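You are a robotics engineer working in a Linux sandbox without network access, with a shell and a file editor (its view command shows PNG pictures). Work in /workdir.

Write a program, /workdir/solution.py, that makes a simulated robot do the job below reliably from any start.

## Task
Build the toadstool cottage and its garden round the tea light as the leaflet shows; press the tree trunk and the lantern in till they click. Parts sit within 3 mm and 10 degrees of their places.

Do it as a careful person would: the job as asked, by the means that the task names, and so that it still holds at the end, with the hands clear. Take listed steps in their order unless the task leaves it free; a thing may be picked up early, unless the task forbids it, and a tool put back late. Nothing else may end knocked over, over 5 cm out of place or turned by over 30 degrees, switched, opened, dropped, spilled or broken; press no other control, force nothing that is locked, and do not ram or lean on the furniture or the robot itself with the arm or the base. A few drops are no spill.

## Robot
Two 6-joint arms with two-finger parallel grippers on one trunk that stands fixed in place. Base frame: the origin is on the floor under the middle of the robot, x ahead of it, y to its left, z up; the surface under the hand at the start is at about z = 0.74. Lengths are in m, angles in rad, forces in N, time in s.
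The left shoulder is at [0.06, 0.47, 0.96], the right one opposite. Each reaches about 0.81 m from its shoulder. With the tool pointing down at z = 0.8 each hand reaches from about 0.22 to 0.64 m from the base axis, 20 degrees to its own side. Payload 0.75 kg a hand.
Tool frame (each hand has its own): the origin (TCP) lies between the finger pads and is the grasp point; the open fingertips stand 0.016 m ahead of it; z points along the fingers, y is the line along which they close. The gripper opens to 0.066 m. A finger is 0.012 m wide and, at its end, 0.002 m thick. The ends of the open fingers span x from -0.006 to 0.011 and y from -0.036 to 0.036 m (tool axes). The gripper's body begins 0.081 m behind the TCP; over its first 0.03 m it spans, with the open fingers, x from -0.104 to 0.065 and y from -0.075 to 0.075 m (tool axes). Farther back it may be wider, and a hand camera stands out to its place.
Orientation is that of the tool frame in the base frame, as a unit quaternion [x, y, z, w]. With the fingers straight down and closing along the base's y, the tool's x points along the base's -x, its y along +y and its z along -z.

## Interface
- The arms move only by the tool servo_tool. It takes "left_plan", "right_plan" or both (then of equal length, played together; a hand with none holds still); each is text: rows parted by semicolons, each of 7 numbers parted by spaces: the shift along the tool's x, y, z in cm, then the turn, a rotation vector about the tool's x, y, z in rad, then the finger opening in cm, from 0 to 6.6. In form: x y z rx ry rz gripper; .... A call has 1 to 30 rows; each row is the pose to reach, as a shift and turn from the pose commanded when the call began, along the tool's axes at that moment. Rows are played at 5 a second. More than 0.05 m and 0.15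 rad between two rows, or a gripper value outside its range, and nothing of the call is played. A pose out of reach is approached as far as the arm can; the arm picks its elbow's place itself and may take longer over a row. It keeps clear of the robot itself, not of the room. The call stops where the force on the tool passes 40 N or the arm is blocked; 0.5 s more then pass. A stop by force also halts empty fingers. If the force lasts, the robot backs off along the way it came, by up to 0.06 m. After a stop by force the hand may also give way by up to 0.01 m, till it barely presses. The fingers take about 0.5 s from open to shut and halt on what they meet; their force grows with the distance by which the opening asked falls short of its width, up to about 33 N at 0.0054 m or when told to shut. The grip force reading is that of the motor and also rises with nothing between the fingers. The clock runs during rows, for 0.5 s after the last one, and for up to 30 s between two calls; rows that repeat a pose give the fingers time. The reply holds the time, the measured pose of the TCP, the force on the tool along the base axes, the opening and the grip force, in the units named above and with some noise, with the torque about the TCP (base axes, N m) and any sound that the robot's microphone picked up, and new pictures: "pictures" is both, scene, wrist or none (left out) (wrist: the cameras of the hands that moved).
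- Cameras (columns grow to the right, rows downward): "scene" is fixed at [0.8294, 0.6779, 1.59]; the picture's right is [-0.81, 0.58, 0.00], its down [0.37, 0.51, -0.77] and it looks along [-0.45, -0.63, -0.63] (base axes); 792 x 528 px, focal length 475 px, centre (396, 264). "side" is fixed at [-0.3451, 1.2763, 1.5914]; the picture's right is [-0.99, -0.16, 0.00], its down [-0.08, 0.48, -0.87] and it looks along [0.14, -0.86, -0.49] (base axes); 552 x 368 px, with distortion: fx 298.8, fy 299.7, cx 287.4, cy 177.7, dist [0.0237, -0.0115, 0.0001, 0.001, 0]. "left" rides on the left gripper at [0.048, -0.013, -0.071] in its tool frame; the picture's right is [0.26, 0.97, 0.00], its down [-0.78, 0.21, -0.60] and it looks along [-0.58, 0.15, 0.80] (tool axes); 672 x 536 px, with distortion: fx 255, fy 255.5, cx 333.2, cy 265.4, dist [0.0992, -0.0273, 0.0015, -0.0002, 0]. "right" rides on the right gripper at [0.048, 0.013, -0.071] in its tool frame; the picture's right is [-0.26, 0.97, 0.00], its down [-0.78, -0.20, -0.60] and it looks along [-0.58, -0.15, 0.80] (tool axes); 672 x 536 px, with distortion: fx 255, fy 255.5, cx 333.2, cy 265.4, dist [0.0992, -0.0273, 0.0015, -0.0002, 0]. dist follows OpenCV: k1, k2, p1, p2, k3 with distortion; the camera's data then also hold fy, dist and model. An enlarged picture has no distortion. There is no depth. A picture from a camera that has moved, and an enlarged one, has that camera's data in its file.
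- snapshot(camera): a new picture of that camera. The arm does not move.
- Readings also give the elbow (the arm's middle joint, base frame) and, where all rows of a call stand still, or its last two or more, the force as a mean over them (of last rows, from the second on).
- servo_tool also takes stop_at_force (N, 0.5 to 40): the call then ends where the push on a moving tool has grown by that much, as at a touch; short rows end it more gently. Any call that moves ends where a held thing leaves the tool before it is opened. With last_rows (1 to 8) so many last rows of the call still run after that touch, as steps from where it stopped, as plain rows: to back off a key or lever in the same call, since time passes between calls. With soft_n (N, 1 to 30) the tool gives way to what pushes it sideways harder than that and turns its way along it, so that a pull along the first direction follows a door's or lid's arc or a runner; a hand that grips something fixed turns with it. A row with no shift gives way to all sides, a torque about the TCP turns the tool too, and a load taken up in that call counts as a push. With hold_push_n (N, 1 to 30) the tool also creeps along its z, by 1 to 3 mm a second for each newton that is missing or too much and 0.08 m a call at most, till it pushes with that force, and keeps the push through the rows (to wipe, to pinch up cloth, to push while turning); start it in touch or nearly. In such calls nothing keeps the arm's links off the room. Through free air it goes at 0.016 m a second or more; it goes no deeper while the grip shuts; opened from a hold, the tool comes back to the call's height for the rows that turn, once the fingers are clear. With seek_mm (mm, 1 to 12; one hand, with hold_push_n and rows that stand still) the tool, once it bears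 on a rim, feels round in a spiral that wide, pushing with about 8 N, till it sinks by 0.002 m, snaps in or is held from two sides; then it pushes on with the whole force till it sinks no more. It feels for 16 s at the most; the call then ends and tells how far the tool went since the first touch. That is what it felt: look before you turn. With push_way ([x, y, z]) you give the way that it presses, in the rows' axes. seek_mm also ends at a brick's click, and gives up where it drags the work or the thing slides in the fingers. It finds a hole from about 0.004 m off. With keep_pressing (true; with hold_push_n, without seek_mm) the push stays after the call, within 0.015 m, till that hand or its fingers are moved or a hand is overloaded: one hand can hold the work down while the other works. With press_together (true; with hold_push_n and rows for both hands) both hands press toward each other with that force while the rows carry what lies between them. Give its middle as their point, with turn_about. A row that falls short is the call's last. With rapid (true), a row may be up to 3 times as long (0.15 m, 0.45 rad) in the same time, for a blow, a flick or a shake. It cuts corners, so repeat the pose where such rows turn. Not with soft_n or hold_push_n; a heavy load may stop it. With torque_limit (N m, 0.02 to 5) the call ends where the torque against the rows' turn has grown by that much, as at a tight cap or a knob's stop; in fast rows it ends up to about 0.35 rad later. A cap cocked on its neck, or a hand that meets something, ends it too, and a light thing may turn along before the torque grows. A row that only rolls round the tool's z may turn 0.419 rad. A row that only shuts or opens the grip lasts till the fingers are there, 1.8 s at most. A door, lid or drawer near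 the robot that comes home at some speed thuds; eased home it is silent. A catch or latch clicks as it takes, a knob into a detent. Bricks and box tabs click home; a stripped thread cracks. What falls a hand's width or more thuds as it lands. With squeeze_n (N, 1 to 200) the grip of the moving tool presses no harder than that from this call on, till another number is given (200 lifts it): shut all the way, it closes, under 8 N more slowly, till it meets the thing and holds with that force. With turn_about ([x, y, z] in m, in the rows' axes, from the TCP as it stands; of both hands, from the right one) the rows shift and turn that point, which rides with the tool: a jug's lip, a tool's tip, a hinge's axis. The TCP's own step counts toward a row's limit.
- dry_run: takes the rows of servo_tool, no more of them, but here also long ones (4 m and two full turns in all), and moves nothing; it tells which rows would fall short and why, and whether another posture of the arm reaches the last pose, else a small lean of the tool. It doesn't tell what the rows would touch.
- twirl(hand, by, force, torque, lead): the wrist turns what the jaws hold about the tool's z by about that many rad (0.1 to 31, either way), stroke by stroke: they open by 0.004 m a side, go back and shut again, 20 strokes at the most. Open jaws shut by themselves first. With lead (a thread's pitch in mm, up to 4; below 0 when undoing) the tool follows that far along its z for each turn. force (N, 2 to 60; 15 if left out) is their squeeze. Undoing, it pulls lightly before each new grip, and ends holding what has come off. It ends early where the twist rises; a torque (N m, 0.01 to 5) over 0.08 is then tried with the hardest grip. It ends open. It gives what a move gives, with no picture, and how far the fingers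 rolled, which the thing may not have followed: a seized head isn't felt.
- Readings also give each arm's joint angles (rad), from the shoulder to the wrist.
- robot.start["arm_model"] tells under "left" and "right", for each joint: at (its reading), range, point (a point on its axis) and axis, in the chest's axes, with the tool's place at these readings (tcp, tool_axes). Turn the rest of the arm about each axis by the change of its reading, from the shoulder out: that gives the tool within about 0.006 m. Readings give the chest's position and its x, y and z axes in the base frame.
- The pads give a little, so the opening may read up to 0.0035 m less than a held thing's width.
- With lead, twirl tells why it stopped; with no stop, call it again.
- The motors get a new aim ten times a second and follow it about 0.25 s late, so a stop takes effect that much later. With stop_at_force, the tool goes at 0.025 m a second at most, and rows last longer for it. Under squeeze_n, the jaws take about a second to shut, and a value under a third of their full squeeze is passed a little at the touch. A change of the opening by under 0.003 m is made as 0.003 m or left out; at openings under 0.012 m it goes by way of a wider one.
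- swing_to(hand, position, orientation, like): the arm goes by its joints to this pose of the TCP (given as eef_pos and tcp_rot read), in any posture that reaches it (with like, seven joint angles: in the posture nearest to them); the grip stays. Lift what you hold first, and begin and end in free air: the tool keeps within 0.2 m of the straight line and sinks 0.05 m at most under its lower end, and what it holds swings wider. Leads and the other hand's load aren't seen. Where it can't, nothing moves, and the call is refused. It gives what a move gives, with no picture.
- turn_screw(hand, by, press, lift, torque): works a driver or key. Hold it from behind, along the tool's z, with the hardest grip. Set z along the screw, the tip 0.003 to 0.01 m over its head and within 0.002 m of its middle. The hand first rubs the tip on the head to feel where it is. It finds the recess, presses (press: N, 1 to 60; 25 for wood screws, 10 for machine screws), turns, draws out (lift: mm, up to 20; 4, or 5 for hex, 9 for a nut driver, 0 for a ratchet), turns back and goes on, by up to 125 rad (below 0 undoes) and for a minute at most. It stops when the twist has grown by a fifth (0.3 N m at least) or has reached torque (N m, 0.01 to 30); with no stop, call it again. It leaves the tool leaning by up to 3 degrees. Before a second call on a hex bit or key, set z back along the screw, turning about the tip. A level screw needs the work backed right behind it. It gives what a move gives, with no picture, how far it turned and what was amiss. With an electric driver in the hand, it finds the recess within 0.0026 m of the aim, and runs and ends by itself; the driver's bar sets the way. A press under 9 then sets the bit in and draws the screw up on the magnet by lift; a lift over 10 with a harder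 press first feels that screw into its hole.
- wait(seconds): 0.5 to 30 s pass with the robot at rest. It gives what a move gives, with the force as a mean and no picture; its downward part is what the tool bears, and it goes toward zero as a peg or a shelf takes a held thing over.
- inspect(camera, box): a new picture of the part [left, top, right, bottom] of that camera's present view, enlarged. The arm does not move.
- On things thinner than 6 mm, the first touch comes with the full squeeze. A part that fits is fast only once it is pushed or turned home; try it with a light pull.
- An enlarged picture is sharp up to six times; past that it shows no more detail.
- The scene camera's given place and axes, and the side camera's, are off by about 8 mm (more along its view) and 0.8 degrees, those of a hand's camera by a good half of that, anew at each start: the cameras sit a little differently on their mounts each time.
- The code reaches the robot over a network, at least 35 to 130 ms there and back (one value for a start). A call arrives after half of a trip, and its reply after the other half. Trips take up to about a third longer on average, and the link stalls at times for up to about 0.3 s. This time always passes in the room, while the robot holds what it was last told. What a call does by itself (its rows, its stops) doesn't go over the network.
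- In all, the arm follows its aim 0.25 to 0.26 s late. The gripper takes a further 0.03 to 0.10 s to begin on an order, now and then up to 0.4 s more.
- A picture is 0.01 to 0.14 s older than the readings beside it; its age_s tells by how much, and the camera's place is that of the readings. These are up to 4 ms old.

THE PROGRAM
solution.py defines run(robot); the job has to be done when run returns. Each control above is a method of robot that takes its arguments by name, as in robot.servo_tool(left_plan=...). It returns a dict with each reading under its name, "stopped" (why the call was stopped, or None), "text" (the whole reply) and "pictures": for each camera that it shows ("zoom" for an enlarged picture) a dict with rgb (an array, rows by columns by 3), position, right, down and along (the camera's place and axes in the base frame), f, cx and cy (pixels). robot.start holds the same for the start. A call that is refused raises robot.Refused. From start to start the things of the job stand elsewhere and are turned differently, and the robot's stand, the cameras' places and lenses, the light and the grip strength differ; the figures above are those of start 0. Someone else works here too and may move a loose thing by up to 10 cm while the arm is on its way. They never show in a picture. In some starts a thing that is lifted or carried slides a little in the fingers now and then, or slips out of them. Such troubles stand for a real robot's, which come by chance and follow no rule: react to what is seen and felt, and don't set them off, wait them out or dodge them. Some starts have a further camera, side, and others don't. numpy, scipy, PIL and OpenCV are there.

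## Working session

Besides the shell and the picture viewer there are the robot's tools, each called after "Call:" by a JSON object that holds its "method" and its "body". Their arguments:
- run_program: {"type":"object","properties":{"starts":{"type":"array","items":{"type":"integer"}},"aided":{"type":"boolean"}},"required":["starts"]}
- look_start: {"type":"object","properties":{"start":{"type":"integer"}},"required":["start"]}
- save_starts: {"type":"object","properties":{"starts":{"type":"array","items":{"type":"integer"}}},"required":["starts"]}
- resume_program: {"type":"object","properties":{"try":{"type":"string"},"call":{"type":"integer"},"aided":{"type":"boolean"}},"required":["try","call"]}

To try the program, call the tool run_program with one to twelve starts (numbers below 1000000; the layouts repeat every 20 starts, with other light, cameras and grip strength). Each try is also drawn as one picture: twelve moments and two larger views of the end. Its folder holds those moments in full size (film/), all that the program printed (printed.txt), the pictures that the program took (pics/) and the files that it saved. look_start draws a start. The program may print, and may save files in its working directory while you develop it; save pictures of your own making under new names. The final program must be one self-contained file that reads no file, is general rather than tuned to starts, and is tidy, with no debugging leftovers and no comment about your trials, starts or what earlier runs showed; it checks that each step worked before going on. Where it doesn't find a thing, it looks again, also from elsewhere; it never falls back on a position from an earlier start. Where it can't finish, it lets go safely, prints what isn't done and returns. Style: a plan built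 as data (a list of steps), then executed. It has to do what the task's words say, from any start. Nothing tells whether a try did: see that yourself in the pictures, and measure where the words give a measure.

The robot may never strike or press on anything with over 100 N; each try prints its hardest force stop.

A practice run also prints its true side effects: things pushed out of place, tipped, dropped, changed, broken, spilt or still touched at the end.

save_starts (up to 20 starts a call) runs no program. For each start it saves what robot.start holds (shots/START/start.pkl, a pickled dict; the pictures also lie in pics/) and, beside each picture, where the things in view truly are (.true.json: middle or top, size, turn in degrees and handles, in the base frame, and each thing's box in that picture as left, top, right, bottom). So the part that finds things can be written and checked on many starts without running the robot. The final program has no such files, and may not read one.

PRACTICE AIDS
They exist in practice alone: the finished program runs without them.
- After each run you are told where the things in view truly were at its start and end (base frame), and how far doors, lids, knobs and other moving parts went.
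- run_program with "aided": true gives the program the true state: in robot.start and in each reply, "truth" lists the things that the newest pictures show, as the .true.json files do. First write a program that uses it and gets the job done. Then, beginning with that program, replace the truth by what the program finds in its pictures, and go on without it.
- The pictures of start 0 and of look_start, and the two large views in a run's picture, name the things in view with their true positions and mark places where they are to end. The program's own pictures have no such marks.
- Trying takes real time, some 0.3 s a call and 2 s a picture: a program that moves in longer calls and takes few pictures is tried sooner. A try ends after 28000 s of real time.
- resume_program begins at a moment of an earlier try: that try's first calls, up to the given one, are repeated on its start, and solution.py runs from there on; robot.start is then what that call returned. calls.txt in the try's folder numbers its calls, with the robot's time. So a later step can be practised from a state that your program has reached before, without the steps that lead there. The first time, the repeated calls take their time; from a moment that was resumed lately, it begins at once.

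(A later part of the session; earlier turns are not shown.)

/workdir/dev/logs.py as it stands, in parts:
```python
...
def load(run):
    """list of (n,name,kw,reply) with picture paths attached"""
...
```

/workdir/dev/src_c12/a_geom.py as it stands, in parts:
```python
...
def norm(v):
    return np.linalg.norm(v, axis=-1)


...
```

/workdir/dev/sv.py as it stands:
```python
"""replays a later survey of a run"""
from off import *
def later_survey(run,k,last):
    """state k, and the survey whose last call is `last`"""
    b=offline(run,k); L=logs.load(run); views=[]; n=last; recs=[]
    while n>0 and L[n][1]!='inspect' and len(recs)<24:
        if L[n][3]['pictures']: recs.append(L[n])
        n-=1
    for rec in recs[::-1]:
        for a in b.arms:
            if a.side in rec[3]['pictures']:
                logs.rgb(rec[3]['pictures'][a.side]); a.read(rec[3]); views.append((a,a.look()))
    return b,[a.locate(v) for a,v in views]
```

Call:
{"method": "run_program", "body": {"starts": [120,121,122,123,124,125,126,127,128,129,130,131]}}

```text
start 120: the program ran to its end; ended at 2041 s after 897 calls; force stops 0; side effects: none; picture: runs/030_start120/film.png
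truly, at the start (base frame, m): electric tea light middle [0.431, 0.011, 0.764], turned -13.0 degrees; cottage wall middle [0.322, 0.289, 0.774], turned 92.0 degrees; brown door panel middle [0.347, 0.223, 0.767], turned 145.0 degrees; blue window panel middle [0.615, 0.068, 0.759], turned 107.0 degrees; blue window panel middle [0.557, -0.28, 0.759], turned -125.0 degrees; red toadstool roof middle [0.463, -0.211, 0.774], turned -133.0 degrees; white roof spot middle [0.558, 0.359, 0.75], turned 164.0 degrees; white roof spot middle [0.422, 0.208, 0.759], turned -104.0 degrees; white roof spot middle [0.44, -0.054, 0.759], turned 47.0 degrees; white roof spot middle [0.507, 0.152, 0.759], turned 63.0 degrees; large tree tier middle [0.419, 0.327, 0.757], turned -116.0 degrees; medium tree tier middle [0.654, -0.129, 0.748], turned 79.0 degrees; small tree tier middle [0.5, 0.255, 0.761], turned -90.0 degrees; white fence middle [0.595, -0.165, 0.771], turned -90.0 degrees; white fence middle [0.595, -0.24, 0.771], turned -90.0 degrees; tree trunk middle [0.595, -0.3, 0.788], turned -90.0 degrees
truly, at the end (base frame, m): cottage wall middle [0.538, 0.024, 0.794], turned -90.0 degrees; red toadstool roof middle [0.539, 0.024, 0.837], turned 180.0 degrees; white roof spot middle [0.512, 0.024, 0.837], turned 162.0 degrees; large tree tier middle [0.546, -0.054, 0.797], turned 150.0 degrees; medium tree tier middle [0.546, -0.053, 0.813], turned -170.0 degrees; small tree tier middle [0.546, -0.054, 0.833], turned -170.0 degrees; white fence middle [0.484, -0.018, 0.777], turned -90.0 degrees; tree trunk middle [0.546, -0.054, 0.795], turned -83.0 degrees; garden lantern middle [0.5, -0.062, 0.787], turned -112.0 degrees; pink mailer right inner wall middle [0.445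, 0.676, 0.741], turned to 0.0 degrees (shut 90.0, open 0.0); clay doughnut middle [0.64, 0.58, 0.749], turned 90.0 degrees
truly, parts that move: pink mailer right inner wall turns from 90 (shut) to 0 (open) degrees: 0 at the start, 0 to 0 on the way, 0 at the end
Looking anew, as the right arm was stopped: stopped in row 5 (right hand): the held thing left the tool; the commanded pose is now the measured one.
Once more, as the fence has shifted in the fingers.
The cottage and its garden are built.

start 121: the program ran to its end; ended at 2261 s after 970 calls; force stops 0; side effects: none; picture: runs/030_start121/film.png
truly, at the start (base frame, m): electric tea light middle [0.338, -0.346, 0.764], turned 101.0 degrees; cottage wall middle [0.439, 0.088, 0.774], turned -46.0 degrees; brown door panel middle [0.315, -0.272, 0.767], turned -131.0 degrees; blue window panel middle [0.612, 0.102, 0.747], turned 93.0 degrees; blue window panel middle [0.272, 0.038, 0.759], turned 113.0 degrees; red toadstool roof middle [0.45, -0.285, 0.774], turned -78.0 degrees; white roof spot middle [0.335, 0.202, 0.759], turned 109.0 degrees; white roof spot middle [0.311, 0.246, 0.75], turned -59.0 degrees; white roof spot middle [0.338, 0.074, 0.759], turned 131.0 degrees; white roof spot middle [0.387, -0.007, 0.759], turned 114.0 degrees; large tree tier middle [0.47, 0.224, 0.757], turned 100.0 degrees; medium tree tier middle [0.477, -0.45, 0.753], turned 117.0 degrees; small tree tier middle [0.45, 0.155, 0.761], turned -90.0 degrees; white fence middle [0.545, -0.265, 0.771], turned -90.0 degrees; white fence middle [0.545, -0.34, 0.771], turned -90.0 degrees; tree trunk middle [0.545, -0.4, 0.788], turned -90.0 degrees
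truly, at the end (base frame, m): electric tea light middle [0.488, -0.076, 0.785], turned -100.0 degrees; cottage wall middle [0.488, -0.075, 0.794], turned -90.0 degrees; brown door panel middle [0.463, -0.076, 0.794], turned -90.0 degrees; blue window panel middle [0.488, -0.052, 0.801], turned 0.0 degrees; blue window panel middle [0.488, -0.1, 0.801], turned 0.0 degrees; red toadstool roof middle [0.488, -0.075, 0.837], turned -90.0 degrees; white roof spot middle [0.461, -0.075, 0.837], turned -50.0 degrees; white roof spot middle [0.488, -0.048, 0.837], turned 72.0 degrees; white roof spot middle [0.514, -0.075, 0.837], turned 162.0 degrees; large tree tier middle [0.496, -0.153, 0.797], turned 71.0 degrees; medium tree tier middle [0.496, -0.154, 0.813], turned -90.0 degrees; small tree tier middle [0.496, -0.153, 0.833], turned -130.0 degrees; white fence middle [0.442, -0.038, 0.777], turned -118.0 degrees; white fence middle [0.434, -0.118, 0.777], turned 90.0 degrees; tree trunk middle [0.496, -0.154, 0.795], turned -40.0 degrees; garden lantern middle [0.45, -0.162, 0.787], turned 72.0 degrees
Looking anew, as the tea light is not where it was expected.
Looking anew, as the lantern has not clicked.
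The cottage and its garden are built.

start 122: the program ran to its end; ended at 2067 s after 955 calls; force stops 0; side effects: none; picture: runs/030_start122/film.png
truly, at the start (base frame, m): electric tea light middle [0.484, 0.337, 0.764], turned -1.0 degrees; cottage wall middle [0.381, 0.283, 0.774], turned 148.0 degrees; brown door panel middle [0.5, -0.311, 0.767], turned 88.0 degrees; blue window panel middle [0.536, 0.206, 0.759], turned -168.0 degrees; blue window panel middle [0.431, -0.172, 0.759], turned -132.0 degrees; red toadstool roof middle [0.435, -0.076, 0.774], turned 21.0 degrees; white roof spot middle [0.506, 0.267, 0.759], turned -141.0 degrees; white roof spot middle [0.592, 0.161, 0.759], turned -101.0 degrees; white roof spot middle [0.62, 0.328, 0.759], turned -179.0 degrees; white roof spot middle [0.417, 0.02, 0.759], turned -107.0 degrees; large tree tier middle [0.404, 0.2, 0.757], turned 85.0 degrees; medium tree tier middle [0.443, -0.348, 0.754], turned 179.0 degrees; small tree tier middle [0.55, 0.255, 0.761], turned -90.0 degrees; white fence middle [0.645, -0.165, 0.771], turned -90.0 degrees; white fence middle [0.645, -0.24, 0.771], turned -90.0 degrees; tree trunk middle [0.645, -0.3, 0.788], turned -90.0 degrees
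truly, at the end (base frame, m): cottage wall middle [0.588, 0.024, 0.794], turned -90.0 degrees; brown door panel middle [0.563, 0.024, 0.794], turned -90.0 degrees; blue window panel middle [0.588, 0.048, 0.801], turned -179.0 degrees; red toadstool roof middle [0.588, 0.024, 0.837], turned 1.0 degrees; white roof spot middle [0.587, 0.051, 0.837], turned -12.0 degrees; white roof spot middle [0.588, -0.003, 0.837], turned 141.0 degrees; white roof spot middle [0.561, 0.023, 0.837], turned -175.0 degrees; white roof spot middle [0.615, 0.025, 0.837], turned 104.0 degrees; large tree tier middle [0.596, -0.053, 0.797], turned 151.0 degrees; medium tree tier middle [0.596, -0.053, 0.813], turned 31.0 degrees; small tree tier middle [0.596, -0.053, 0.833], turned -169.0 degrees; white fence middle [0.542, 0.063, 0.777], turned -118.0 degrees; white fence middle [0.534, -0.018, 0.777], turned -89.0 degrees; tree trunk middle [0.596, -0.053, 0.795], turned -88.0 degrees; garden lantern middle [0.55, -0.062, 0.787], turned -80.0 degrees; pink mailer right inner wall middle [0.495, 0.676, 0.741], turned to 0.0 degrees (shut 90.0, open 0.0)
truly, parts that move: pink mailer right inner wall turns from 90 (shut) to 0 (open) degrees: 0 at the start, 0 to 0 on the way, 0 at the end
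Once more, as the trunk has shifted in the fingers.
Looking anew, as the medium tier is not where it was expected.
Once more, as the fence has shifted in the fingers.
The cottage and its garden are built.

start 123: the program ran to its end; ended at 1873 s after 905 calls; force stops 0; side effects: none; picture: runs/030_start123/film.png
truly, at the start (base frame, m): electric tea light middle [0.333, 0.248, 0.764], turned 119.0 degrees; cottage wall middle [0.505, 0.215, 0.774], turned -82.0 degrees; brown door panel middle [0.323, -0.177, 0.767], turned -159.0 degrees; blue window panel middle [0.631, 0.221, 0.759], turned -70.0 degrees; blue window panel middle [0.428, 0.253, 0.759], turned 146.0 degrees; red toadstool roof middle [0.458, -0.132, 0.774], turned 156.0 degrees; white roof spot middle [0.459, 0.35, 0.759], turned 66.0 degrees; white roof spot middle [0.343, 0.081, 0.759], turned 34.0 degrees; white roof spot middle [0.55, 0.353, 0.759], turned -6.0 degrees; white roof spot middle [0.324, 0.127, 0.759], turned 161.0 degrees; large tree tier middle [0.64, 0.35, 0.756], turned -66.0 degrees; medium tree tier middle [0.415, -0.276, 0.756], turned 66.0 degrees; small tree tier middle [0.5, 0.305, 0.761], turned -90.0 degrees; white fence middle [0.595, -0.115, 0.771], turned -90.0 degrees; white fence middle [0.595, -0.19, 0.771], turned -90.0 degrees; tree trunk middle [0.595, -0.25, 0.788], turned -90.0 degrees
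truly, at the end (base frame, m): cottage wall middle [0.537, 0.072, 0.794], turned -89.0 degrees; brown door panel middle [0.513, 0.071, 0.794], turned -89.0 degrees; blue window panel middle [0.537, 0.096, 0.801], turned 2.0 degrees; red toadstool roof middle [0.537, 0.071, 0.837], turned 91.0 degrees; white roof spot middle [0.536, 0.098, 0.837], turned 169.0 degrees; white roof spot middle [0.564, 0.072, 0.837], turned -48.0 degrees; white roof spot middle [0.51, 0.071, 0.837], turned -16.0 degrees; large tree tier middle [0.547, -0.005, 0.797], turned -89.0 degrees; medium tree tier middle [0.547, -0.005, 0.813], turned -88.0 degrees; small tree tier middle [0.547, -0.005, 0.833], turned 155.0 degrees; white fence middle [0.49, 0.109, 0.777], turned -117.0 degrees; white fence middle [0.484, 0.029, 0.777], turned -89.0 degrees; tree trunk middle [0.547, -0.005, 0.795], turned -42.0 degrees; garden lantern middle [0.501, -0.014, 0.787], turned 7.0 degrees; pink mailer right inner wall middle [0.445, 0.726, 0.741], turned to 0.0 degrees (shut 90.0, open 0.0)
truly, parts that move: pink mailer right inner wall turns from 90 (shut) to 0 (open) degrees: 0 at the start, 0 to 0 on the way, 0 at the end
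The cottage and its garden are built.

start 124: the program ran to its end; ended at 1826 s after 792 calls; force stops 0; side effects: none; picture: runs/030_start124/film.png
truly, at the start (base frame, m): electric tea light middle [0.344, 0.141, 0.764], turned 42.0 degrees; cottage wall middle [0.656, 0.362, 0.771], turned -18.0 degrees; brown door panel middle [0.35, 0.336, 0.767], turned 55.0 degrees; blue window panel middle [0.316, 0.202, 0.759], turned 149.0 degrees; blue window panel middle [0.395, 0.018, 0.759], turned 164.0 degrees; red toadstool roof middle [0.436, -0.287, 0.774], turned 85.0 degrees; white roof spot middle [0.42, 0.264, 0.759], turned -147.0 degrees; white roof spot middle [0.631, 0.115, 0.759], turned 146.0 degrees; white roof spot middle [0.313, 0.29, 0.75], turned -34.0 degrees; white roof spot middle [0.64, 0.183, 0.75], turned 59.0 degrees; large tree tier middle [0.408, 0.187, 0.757], turned 8.0 degrees; medium tree tier middle [0.342, 0.008, 0.756], turned 51.0 degrees; small tree tier middle [0.5, 0.305, 0.761], turned -90.0 degrees; white fence middle [0.595, -0.115, 0.771], turned -90.0 degrees; white fence middle [0.595, -0.19, 0.771], turned -90.0 degrees; tree trunk middle [0.595, -0.25, 0.788], turned -90.0 degrees
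truly, at the end (base frame, m): electric tea light middle [0.537, 0.074, 0.785], turned -7.0 degrees; cottage wall middle [0.538, 0.074, 0.794], turned -90.0 degrees; brown door panel middle [0.514, 0.074, 0.794], turned -90.0 degrees; blue window panel middle [0.538, 0.099, 0.801], turned 0.0 degrees; blue window panel middle [0.539, 0.049, 0.801], turned 180.0 degrees; red toadstool roof middle [0.538, 0.074, 0.837], turned 0.0 degrees; white roof spot middle [0.538, 0.101, 0.837], turned -40.0 degrees; white roof spot middle [0.565, 0.074, 0.837], turned -162.0 degrees; white roof spot middle [0.511, 0.074, 0.837], turned -50.0 degrees; white roof spot middle [0.538, 0.047, 0.837], turned 73.0 degrees; large tree tier middle [0.546, -0.003, 0.797], turned 110.0 degrees; medium tree tier middle [0.546, -0.003, 0.813], turned -9.0 degrees; small tree tier middle [0.546, -0.003, 0.833], turned -170.0 degrees; white fence middle [0.491, 0.112, 0.777], turned -118.0 degrees; white fence middle [0.484, 0.032, 0.777], turned -90.0 degrees; tree trunk middle [0.546, -0.004, 0.795], turned -103.0 degrees
Looking anew, as the small tier is not where it was expected.
The cottage and its garden are built.

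start 125: the program ran to its end; ended at 1672 s after 794 calls; force stops 0; side effects: none; picture: runs/030_start125/film.png
truly, at the start (base frame, m): electric tea light middle [0.627, -0.114, 0.764], turned -10.0 degrees; cottage wall middle [0.356, 0.03, 0.774], turned 25.0 degrees; brown door panel middle [0.335, 0.158, 0.767], turned 88.0 degrees; blue window panel middle [0.563, 0.33, 0.759], turned -171.0 degrees; blue window panel middle [0.303, -0.123, 0.755], turned -3.0 degrees; red toadstool roof middle [0.481, -0.188, 0.774], turned -3.0 degrees; white roof spot middle [0.633, 0.091, 0.759], turned 129.0 degrees; white roof spot middle [0.32, 0.303, 0.759], turned -170.0 degrees; white roof spot middle [0.629, 0.136, 0.759], turned 82.0 degrees; white roof spot middle [0.424, 0.015, 0.759], turned 111.0 degrees; large tree tier middle [0.472, 0.313, 0.757], turned 40.0 degrees; medium tree tier middle [0.358, -0.166, 0.756], turned -15.0 degrees; small tree tier middle [0.5, 0.255, 0.761], turned -90.0 degrees; white fence middle [0.595, -0.165, 0.771], turned -90.0 degrees; white fence middle [0.595, -0.24, 0.771], turned -90.0 degrees; tree trunk middle [0.595, -0.3, 0.788], turned -90.0 degrees
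truly, at the end (base frame, m): electric tea light middle [0.537, 0.024, 0.785], turned 2.0 degrees; cottage wall middle [0.538, 0.023, 0.794], turned -90.0 degrees; brown door panel middle [0.514, 0.023, 0.794], turned -90.0 degrees; blue window panel middle [0.537, 0.047, 0.801], turned -180.0 degrees; blue window panel middle [0.538, -0.001, 0.801], turned -179.0 degrees; red toadstool roof middle [0.538, 0.024, 0.837], turned -90.0 degrees; white roof spot middle [0.538, -0.003, 0.837], turned 140.0 degrees; white roof spot middle [0.511, 0.023, 0.837], turned -130.0 degrees; white roof spot middle [0.538, 0.05, 0.837], turned 154.0 degrees; white roof spot middle [0.565, 0.024, 0.837], turned 78.0 degrees; large tree tier middle [0.546, -0.054, 0.797], turned -10.0 degrees; medium tree tier middle [0.546, -0.054, 0.813], turned -90.0 degrees; small tree tier middle [0.546, -0.055, 0.833], turned 150.0 degrees; white fence middle [0.492, 0.061, 0.777], turned -118.0 degrees; white fence middle [0.484, -0.018, 0.777], turned -90.0 degrees; tree trunk middle [0.546, -0.054, 0.795], turned -80.0 degrees
The cottage and its garden are built.

start 126: the program ran to its end; ended at 2444 s after 1093 calls; force stops 0; side effects: none; picture: runs/030_start126/film.png
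truly, at the start (base frame, m): electric tea light middle [0.303, 0.262, 0.76], turned 97.0 degrees; cottage wall middle [0.332, 0.009, 0.774], turned 100.0 degrees; brown door panel middle [0.633, -0.183, 0.767], turned -75.0 degrees; blue window panel middle [0.441, 0.135, 0.759], turned 145.0 degrees; blue window panel middle [0.423, -0.331, 0.759], turned -46.0 degrees; red toadstool roof middle [0.5, -0.185, 0.774], turned -78.0 degrees; white roof spot middle [0.348, 0.285, 0.759], turned 98.0 degrees; white roof spot middle [0.508, 0.338, 0.759], turned -17.0 degrees; white roof spot middle [0.644, -0.095, 0.75], turned 95.0 degrees; white roof spot middle [0.425, 0.074, 0.759], turned -118.0 degrees; large tree tier middle [0.434, 0.308, 0.757], turned 44.0 degrees; medium tree tier middle [0.341, -0.171, 0.756], turned 7.0 degrees; small tree tier middle [0.5, 0.255, 0.761], turned -90.0 degrees; white fence middle [0.595, -0.165, 0.771], turned -90.0 degrees; white fence middle [0.595, -0.24, 0.771], turned -90.0 degrees; tree trunk middle [0.595, -0.3, 0.788], turned -90.0 degrees
truly, at the end (base frame, m): cottage wall middle [0.537, 0.025, 0.794], turned -90.0 degrees; brown door panel middle [0.513, 0.024, 0.794], turned -89.0 degrees; blue window panel middle [0.537, 0.049, 0.801], turned -180.0 degrees; red toadstool roof middle [0.537, 0.024, 0.837], turned 0.0 degrees; white roof spot middle [0.51, 0.024, 0.838], turned -68.0 degrees; white roof spot middle [0.564, 0.024, 0.837], turned -162.0 degrees; white roof spot middle [0.537, -0.003, 0.837], turned 41.0 degrees; white roof spot middle [0.537, 0.051, 0.837], turned -139.0 degrees; large tree tier middle [0.547, -0.053, 0.797], turned 31.0 degrees; small tree tier middle [0.547, -0.053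, 0.833], turned -9.0 degrees; white fence middle [0.492, 0.063, 0.777], turned -118.0 degrees; white fence middle [0.484, -0.017, 0.777], turned -90.0 degrees; tree trunk middle [0.546, -0.053, 0.795], turned -42.0 degrees; garden lantern middle [0.5, -0.062, 0.787], turned 158.0 degrees; pink mailer right inner wall middle [0.445, 0.676, 0.741], turned to 0.0 degrees (shut 90.0, open 0.0); pink mailer right outer wall middle [0.445, 0.735, 0.741], turned to -0.0 degrees (shut 90.0, open 0.0)
truly, parts that move: pink mailer right inner wall turns from 90 (shut) to 0 (open) degrees: 0 at the start, 0 to 0 on the way, 0 at the end; pink mailer right outer wall turns from 90 (shut) to 0 (open) degrees: -0 at the start, -0 to -0 on the way, -0 at the end
Looking anew, as the spot is not where it was expected.
Once more, as the spot has shifted in the fingers.
Once more, as the spot has shifted in the fingers.
Looking anew, as the small tier can't be put there as it is held.
The cottage and its garden are built.

start 127: the program ran to its end; ended at 1870 s after 884 calls; force stops 0; side effects: none; picture: runs/030_start127/film.png
truly, at the start (base frame, m): electric tea light middle [0.268, -0.181, 0.764], turned 44.0 degrees; cottage wall middle [0.599, 0.252, 0.771], turned 86.0 degrees; brown door panel middle [0.472, 0.209, 0.767], turned 146.0 degrees; blue window panel middle [0.299, 0.207, 0.759], turned -44.0 degrees; blue window panel middle [0.369, 0.08, 0.759], turned 9.0 degrees; red toadstool roof middle [0.464, -0.153, 0.774], turned -106.0 degrees; white roof spot middle [0.387, 0.163, 0.759], turned 92.0 degrees; white roof spot middle [0.488, 0.366, 0.759], turned 143.0 degrees; white roof spot middle [0.597, 0.037, 0.75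], turned -55.0 degrees; white roof spot middle [0.371, 0.352, 0.759], turned -23.0 degrees; large tree tier middle [0.396, 0.286, 0.757], turned -73.0 degrees; medium tree tier middle [0.337, -0.259, 0.756], turned -166.0 degrees; small tree tier middle [0.45, 0.305, 0.761], turned -90.0 degrees; white fence middle [0.545, -0.115, 0.771], turned -90.0 degrees; white fence middle [0.545, -0.19, 0.771], turned -90.0 degrees; tree trunk middle [0.545, -0.25, 0.788], turned -90.0 degrees
truly, at the end (base frame, m): electric tea light middle [0.487, 0.074, 0.785], turned 163.0 degrees; cottage wall middle [0.488, 0.073, 0.794], turned -90.0 degrees; brown door panel middle [0.464, 0.073, 0.794], turned -90.0 degrees; blue window panel middle [0.488, 0.097, 0.801], turned 0.0 degrees; red toadstool roof middle [0.487, 0.073, 0.837], turned -180.0 degrees; white roof spot middle [0.514, 0.073, 0.838], turned 32.0 degrees; white roof spot middle [0.461, 0.073, 0.837], turned 131.0 degrees; white roof spot middle [0.488, 0.046, 0.837], turned -72.0 degrees; white roof spot middle [0.487, 0.1, 0.837], turned -107.0 degrees; large tree tier middle [0.495, -0.004, 0.797], turned 71.0 degrees; medium tree tier middle [0.496, -0.004, 0.813], turned 109.0 degrees; small tree tier middle [0.495, -0.004, 0.833], turned -49.0 degrees; white fence middle [0.441, 0.112, 0.777], turned -118.0 degrees; white fence middle [0.434, 0.032, 0.777], turned -90.0 degrees; tree trunk middle [0.496, -0.004, 0.795], turned -80.0 degrees; garden lantern middle [0.45, -0.012, 0.787], turned -57.0 degrees
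Once more, as the spot has shifted in the fingers.
Once more, as the trunk has shifted in the fingers.
The cottage and its garden are built.

start 128: the program ran to its end; ended at 1767 s after 816 calls; force stops 0; side effects: none; picture: runs/030_start128/film.png
truly, at the start (base frame, m): electric tea light middle [0.384, -0.14, 0.764], turned 39.0 degrees; cottage wall middle [0.455, 0.165, 0.774], turned -82.0 degrees; brown door panel middle [0.379, 0.243, 0.767], turned -165.0 degrees; blue window panel middle [0.309, 0.225, 0.759], turned 67.0 degrees; blue window panel middle [0.338, 0.166, 0.759], turned 176.0 degrees; red toadstool roof middle [0.35, -0.227, 0.774], turned -101.0 degrees; white roof spot middle [0.6, 0.202, 0.75], turned 163.0 degrees; white roof spot middle [0.443, 0.331, 0.759], turned 176.0 degrees; white roof spot middle [0.578, 0.116, 0.759], turned 141.0 degrees; white roof spot middle [0.587, 0.274, 0.75], turned -147.0 degrees; large tree tier middle [0.268, 0.089, 0.757], turned -105.0 degrees; medium tree tier middle [0.6, -0.29, 0.752], turned 152.0 degrees; small tree tier middle [0.45, 0.255, 0.761], turned -90.0 degrees; white fence middle [0.545, -0.165, 0.771], turned -90.0 degrees; white fence middle [0.545, -0.24, 0.771], turned -90.0 degrees; tree trunk middle [0.545, -0.3, 0.788], turned -90.0 degrees
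truly, at the end (base frame, m): electric tea light middle [0.488, 0.025, 0.785], turned -58.0 degrees; cottage wall middle [0.488, 0.024, 0.794], turned -90.0 degrees; brown door panel middle [0.463, 0.023, 0.794], turned -90.0 degrees; blue window panel middle [0.488, 0.048, 0.801], turned 0.0 degrees; red toadstool roof middle [0.488, 0.024, 0.837], turned 180.0 degrees; white roof spot middle [0.515, 0.024, 0.837], turned 104.0 degrees; white roof spot middle [0.461, 0.024, 0.837], turned -162.0 degrees; white roof spot middle [0.488, -0.003, 0.837], turned 167.0 degrees; white roof spot middle [0.488, 0.051, 0.837], turned 107.0 degrees; large tree tier middle [0.496, -0.054, 0.797], turned -130.0 degrees; medium tree tier middle [0.496, -0.054, 0.813], turned -170.0 degrees; small tree tier middle [0.496, -0.054, 0.833], turned 31.0 degrees; white fence middle [0.442, 0.062, 0.777], turned -118.0 degrees; white fence middle [0.434, -0.018, 0.777], turned -89.0 degrees; tree trunk middle [0.496, -0.054, 0.795], turned -61.0 degrees; garden lantern middle [0.45, -0.062, 0.787], turned -58.0 degrees
Looking anew, as the right arm was stopped: stopped in row 8 (right hand): the held thing left the tool; the commanded pose is now the measured one.
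The cottage and its garden are built.

start 129: the program ran to its end; ended at 1931 s after 916 calls; force stops 0; side effects: none; picture: runs/030_start129/film.png
truly, at the start (base frame, m): electric tea light middle [0.472, -0.048, 0.764], turned 164.0 degrees; cottage wall middle [0.475, 0.252, 0.774], turned -169.0 degrees; brown door panel middle [0.373, 0.211, 0.767], turned -72.0 degrees; blue window panel middle [0.384, 0.141, 0.759], turned 41.0 degrees; blue window panel middle [0.366, -0.008, 0.759], turned 155.0 degrees; red toadstool roof middle [0.481, -0.181, 0.774], turned 112.0 degrees; white roof spot middle [0.477, 0.349, 0.75], turned 175.0 degrees; white roof spot middle [0.618, 0.347, 0.75], turned -160.0 degrees; white roof spot middle [0.699, 0.214, 0.75], turned 30.0 degrees; white roof spot middle [0.616, 0.236, 0.759], turned -5.0 degrees; large tree tier middle [0.399, 0.272, 0.757], turned 57.0 degrees; medium tree tier middle [0.487, -0.292, 0.756], turned 65.0 degrees; small tree tier middle [0.55, 0.255, 0.761], turned -90.0 degrees; white fence middle [0.645, -0.165, 0.771], turned -90.0 degrees; white fence middle [0.645, -0.24, 0.771], turned -90.0 degrees; tree trunk middle [0.645, -0.3, 0.788], turned -90.0 degrees
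truly, at the end (base frame, m): electric tea light middle [0.588, 0.025, 0.785], turned 147.0 degrees; cottage wall middle [0.589, 0.025, 0.794], turned -90.0 degrees; brown door panel middle [0.565, 0.025, 0.794], turned -90.0 degrees; blue window panel middle [0.589, 0.049, 0.801], turned 2.0 degrees; blue window panel middle [0.589, 0.001, 0.801], turned -180.0 degrees; red toadstool roof middle [0.589, 0.024, 0.837], turned -180.0 degrees; white roof spot middle [0.562, 0.024, 0.837], turned 163.0 degrees; white roof spot middle [0.589, 0.051, 0.837], turned 140.0 degrees; white roof spot middle [0.589, -0.003, 0.837], turned 40.0 degrees; white roof spot middle [0.616, 0.024, 0.837], turned -103.0 degrees; large tree tier middle [0.597, -0.053, 0.797], turned 110.0 degrees; medium tree tier middle [0.597, -0.053, 0.813], turned -49.0 degrees; small tree tier middle [0.597, -0.053, 0.833], turned -169.0 degrees; white fence middle [0.542, 0.062, 0.777], turned -118.0 degrees; white fence middle [0.534, -0.018, 0.777], turned -90.0 degrees; tree trunk middle [0.596, -0.053, 0.795], turned -88.0 degrees
The cottage and its garden are built.

start 130: the program ran to its end; ended at 2149 s after 945 calls; force stops 0; side effects: none; picture: runs/030_start130/film.png
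truly, at the start (base frame, m): electric tea light middle [0.63, -0.077, 0.764], turned -133.0 degrees; cottage wall middle [0.449, 0.151, 0.774], turned -86.0 degrees; brown door panel middle [0.421, -0.12, 0.767], turned -117.0 degrees; blue window panel middle [0.322, 0.106, 0.759], turned -24.0 degrees; blue window panel middle [0.332, -0.099, 0.759], turned -176.0 degrees; red toadstool roof middle [0.369, -0.285, 0.774], turned 17.0 degrees; white roof spot middle [0.584, 0.348, 0.75], turned -113.0 degrees; white roof spot middle [0.494, 0.331, 0.759], turned -52.0 degrees; white roof spot middle [0.357, 0.334, 0.759], turned -64.0 degrees; white roof spot middle [0.346, 0.172, 0.759], turned 52.0 degrees; large tree tier middle [0.416, 0.02, 0.757], turned -120.0 degrees; medium tree tier middle [0.663, -0.172, 0.748], turned 134.0 degrees; small tree tier middle [0.5, 0.255, 0.761], turned -90.0 degrees; white fence middle [0.595, -0.165, 0.771], turned -90.0 degrees; white fence middle [0.595, -0.24, 0.771], turned -90.0 degrees; tree trunk middle [0.595, -0.3, 0.788], turned -90.0 degrees
truly, at the end (base frame, m): electric tea light middle [0.537, 0.025, 0.785], turned -112.0 degrees; cottage wall middle [0.537, 0.025, 0.794], turned -90.0 degrees; brown door panel middle [0.513, 0.026, 0.794], turned -90.0 degrees; blue window panel middle [0.538, 0.049, 0.801], turned 180.0 degrees; blue window panel middle [0.537, 0.0, 0.801], turned 0.0 degrees; red toadstool roof middle [0.537, 0.025, 0.837], turned 180.0 degrees; white roof spot middle [0.51, 0.025, 0.837], turned -103.0 degrees; white roof spot middle [0.537, -0.002, 0.837], turned 168.0 degrees; white roof spot middle [0.537, 0.051, 0.837], turned 40.0 degrees; white roof spot middle [0.564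, 0.024, 0.837], turned -103.0 degrees; large tree tier middle [0.546, -0.053, 0.797], turned -130.0 degrees; medium tree tier middle [0.546, -0.053, 0.813], turned -170.0 degrees; small tree tier middle [0.545, -0.053, 0.833], turned -50.0 degrees; white fence middle [0.491, 0.062, 0.777], turned -118.0 degrees; white fence middle [0.484, -0.018, 0.777], turned -90.0 degrees; tree trunk middle [0.545, -0.054, 0.795], turned -84.0 degrees
Looking anew, as the roof is not where it was expected.
Once more, as the spot has shifted in the fingers.
Once more, as the small tier has shifted in the fingers.
The cottage and its garden are built.

start 131: the program ran to its end; ended at 2051 s after 914 calls; force stops 0; side effects: none; picture: runs/030_start131/film.png
truly, at the start (base frame, m): electric tea light middle [0.273, -0.038, 0.764], turned 140.0 degrees; cottage wall middle [0.455, 0.065, 0.774], turned -82.0 degrees; brown door panel middle [0.288, -0.206, 0.767], turned -121.0 degrees; blue window panel middle [0.29, 0.153, 0.759], turned -103.0 degrees; blue window panel middle [0.378, -0.002, 0.759], turned 90.0 degrees; red toadstool roof middle [0.45, -0.285, 0.774], turned -78.0 degrees; white roof spot middle [0.353, 0.177, 0.759], turned 59.0 degrees; white roof spot middle [0.48, 0.2, 0.759], turned -94.0 degrees; white roof spot middle [0.381, 0.087, 0.759], turned 170.0 degrees; white roof spot middle [0.485, 0.235, 0.759], turned -110.0 degrees; large tree tier middle [0.601, 0.259, 0.748], turned -26.0 degrees; medium tree tier middle [0.6, -0.177, 0.752], turned 10.0 degrees; small tree tier middle [0.45, 0.155, 0.761], turned -90.0 degrees; white fence middle [0.545, -0.265, 0.771], turned -90.0 degrees; white fence middle [0.545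, -0.34, 0.771], turned -90.0 degrees; tree trunk middle [0.545, -0.4, 0.788], turned -90.0 degrees
truly, at the end (base frame, m): cottage wall middle [0.488, -0.076, 0.794], turned -89.0 degrees; blue window panel middle [0.487, -0.052, 0.801], turned -179.0 degrees; blue window panel middle [0.489, -0.1, 0.801], turned 1.0 degrees; red toadstool roof middle [0.487, -0.075, 0.837], turned -89.0 degrees; white roof spot middle [0.461, -0.076, 0.837], turned 51.0 degrees; white roof spot middle [0.514, -0.075, 0.837], turned 164.0 degrees; white roof spot middle [0.487, -0.048, 0.837], turned -166.0 degrees; large tree tier middle [0.496, -0.153, 0.797], turned -89.0 degrees; medium tree tier middle [0.496, -0.153, 0.813], turned 70.0 degrees; small tree tier middle [0.496, -0.153, 0.833], turned -168.0 degrees; white fence middle [0.442, -0.037, 0.777], turned -118.0 degrees; white fence middle [0.434, -0.117, 0.777], turned 90.0 degrees; tree trunk middle [0.496, -0.153, 0.795], turned -36.0 degrees; garden lantern middle [0.45, -0.162, 0.787], turned -57.0 degrees; pink mailer right inner wall middle [0.395, 0.576, 0.741], turned to 0.0 degrees (shut 90.0, open 0.0); clay doughnut middle [0.59, 0.48, 0.749], turned 90.0 degrees
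truly, parts that move: pink mailer right inner wall turns from 90 (shut) to 0 (open) degrees: 0 at the start, 0 to 0 on the way, 0 at the end
Looking anew, as the small tier is not where it was expected.
Once more, as the fence has shifted in the fingers.
The cottage and its garden are built.
```

```bash
cd /workdir && ls runs/030_start124 runs/030_start124/film && head -5 runs/030_start124/calls.txt | cut -c1-300; for s in 120 121 122 123 124 125 126 127 128 129 130 131; do echo "== $s"; grep -a -n -i "snap\|click\|thud\|crack\|left the tool" runs/030_start$s/calls.txt | cut -c1-60,200-420 | head -12; done
```

```text
runs/030_start124:
calls.txt
film
film.png
pics
printed.txt
solution.py

runs/030_start124/film:
00_0s.png
01_37s.png
02_86s.png
03_174s.png
04_286s.png
05_407s.png
06_636s.png
07_884s.png
08_1092s.png
09_1280s.png
10_1581s.png
11_1826s.png
1 0.8 s servo_tool
2 1.6 s swing_to
3 3.7 s servo_tool
4 4.5 s servo_tool
5 5.4 s swing_to
== 120
== 121
== 122
== 123
== 124
== 125
== 126
== 127
== 128
== 129
== 130
== 131
```

View /workdir/runs/030_start124/film.png

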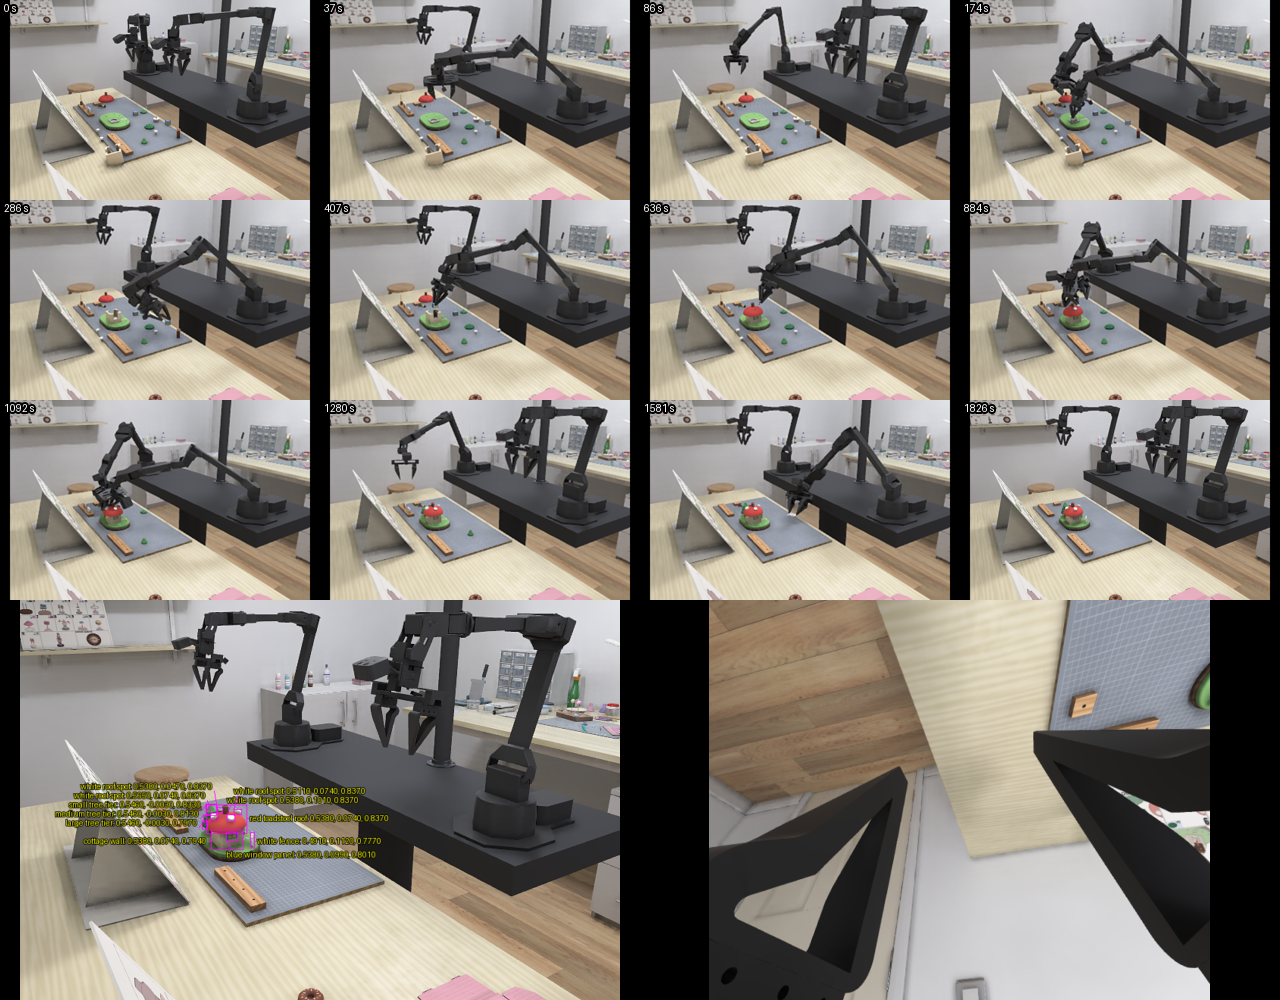

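```bash
cd /workdir && ls runs/030_start124/pics | tail -12; ls runs/030_start124/pics | wc -l; f=$(ls runs/030_start124/pics/*.json | tail -1); cat $f | head -c 700; echo; cmp solution.py runs/030_start124/solution.py && echo same; cp solution.py dev/final_clean.py; sed -n 1,40p dev/see.py
```

```text
847_right.json
847_right.png
848_right.json
848_right.png
849_right.json
849_right.png
850_right.json
850_right.png
851_right.json
851_right.png
852_right.json
852_right.png
1150
{"position": [0.4415, -0.4882, 0.9308], "right": [-0.9749, 0.2215, 0.0185], "down": [0.0817, 0.2798, 0.9566], "along": [0.2067, 0.9342, -0.2909], "f": 255.0, "cx": 333.2, "cy": 265.4, "fy": 255.5, "dist": [0.0992, -0.0273, 0.0015, -0.0002, 0], "model": "radial", "age_s": 0.038}
same
"""see.py run:state:last:[x,y,z] ... : four views of a place from a survey, one row for each"""
from sv import *
rows=[]
for a in sys.argv[1:]:
    run,k,last,p=a.split(':'); b,views=later_survey('027_start'+run if len(run)<4 else run,int(k),int(last)); p=np.array(eval(p))*MM
    vs=best_views(views,p,5,[t for t in b.world.screens(p) if t.distance(p[None],1)>3*MM]); ims=[upright(v,p,0.11,300).rgb[:,:,::-1].copy() for v in vs]; ims+=[np.zeros((300,300,3),'u1')]*(5-len(ims))
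    cv2.putText(ims[0],a,(3,15),0,0.5,(0,0,255),1); rows.append(np.hstack(ims))
cv2.imwrite('/tmp/a.png',np.vstack(rows))
```

```bash
cd /workdir && cat > dev/endview.py <<'E'
"""endview.py out run:x,y ... : upright crops of the cottage from the last survey's pictures"""
import sys,glob,json,cv2,numpy as np
rows=[]
for a in sys.argv[2:]:
    run,xy=a.split(':'); p=np.array([*eval(xy),0.795])
    fs=sorted(glob.glob(f'/workdir/runs/{run}/pics/*.json'),key=lambda f:int(f.split('/')[-1].split('_')[0]))[-23:]
    c=[]
    for f in fs:
        j=json.load(open(f))
        if 'dist' not in j: continue
        e=np.array(j['position']); R=np.array([j['right'],j['down'],j['along']]).T
        d=p-e; q=d@R
        if q[2]<=0: continue
        u=q[0]/q[2]*j['f']+j['cx']; v=q[1]/q[2]*j['f']+j['cy']
        if not(70<u<600 and 50<v<330): continue
        c.append((f,j,e,R,d))
    ims=[]; used=[]
    for want in (135,180,-135,-90):
        w=np.array([np.cos(np.radians(want)),np.sin(np.radians(want)),0.7]); w/=np.linalg.norm(w)
        cc=[x for x in c if x[0] not in used]
        if not cc: ims.append(np.zeros((330,330,3),'u1')); continue
        f,j,e,R,d=max(cc,key=lambda x:-x[4]@w/np.linalg.norm(x[4])-0.8*np.linalg.norm(x[4])); used.append(f)
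        z=d/np.linalg.norm(d); x=np.cross(z,[0,0,1]); x/=np.linalg.norm(x); y=np.cross(z,x)
        g=np.linspace(-.11,.11,330); P=d+g[None,:,None]*x+g[:,None,None]*y
        K=np.array([[j['f'],0,j['cx']],[0,j['fy'],j['cy']],[0,0,1]])
        px=cv2.projectPoints((P@R).reshape(-1,3),np.zeros(3),np.zeros(3),K,np.array(j['dist'],float))[0].reshape(330,330,2).astype('f4')
        ims.append(cv2.remap(cv2.imread(f[:-5]+'.png'),px,None,cv2.INTER_CUBIC))
    cv2.putText(ims[0],run,(3,15),0,0.55,(0,0,255),2); rows.append(np.hstack(ims))
cv2.imwrite(sys.argv[1],np.vstack(rows))
E
dev/py dev/endview.py /tmp/e1.png 030_start120:.526,0 030_start121:.476,-.1 030_start122:.576,0 030_start123:.526,.05
dev/py dev/endview.py /tmp/e2.png 030_start124:.526,.05 030_start125:.526,0 030_start126:.526,0 030_start127:.476,.05
dev/py dev/endview.py /tmp/e3.png 030_start128:.476,0 030_start129:.576,0 030_start130:.526,0 030_start131:.476,-.1
```

```text
(no output)
```

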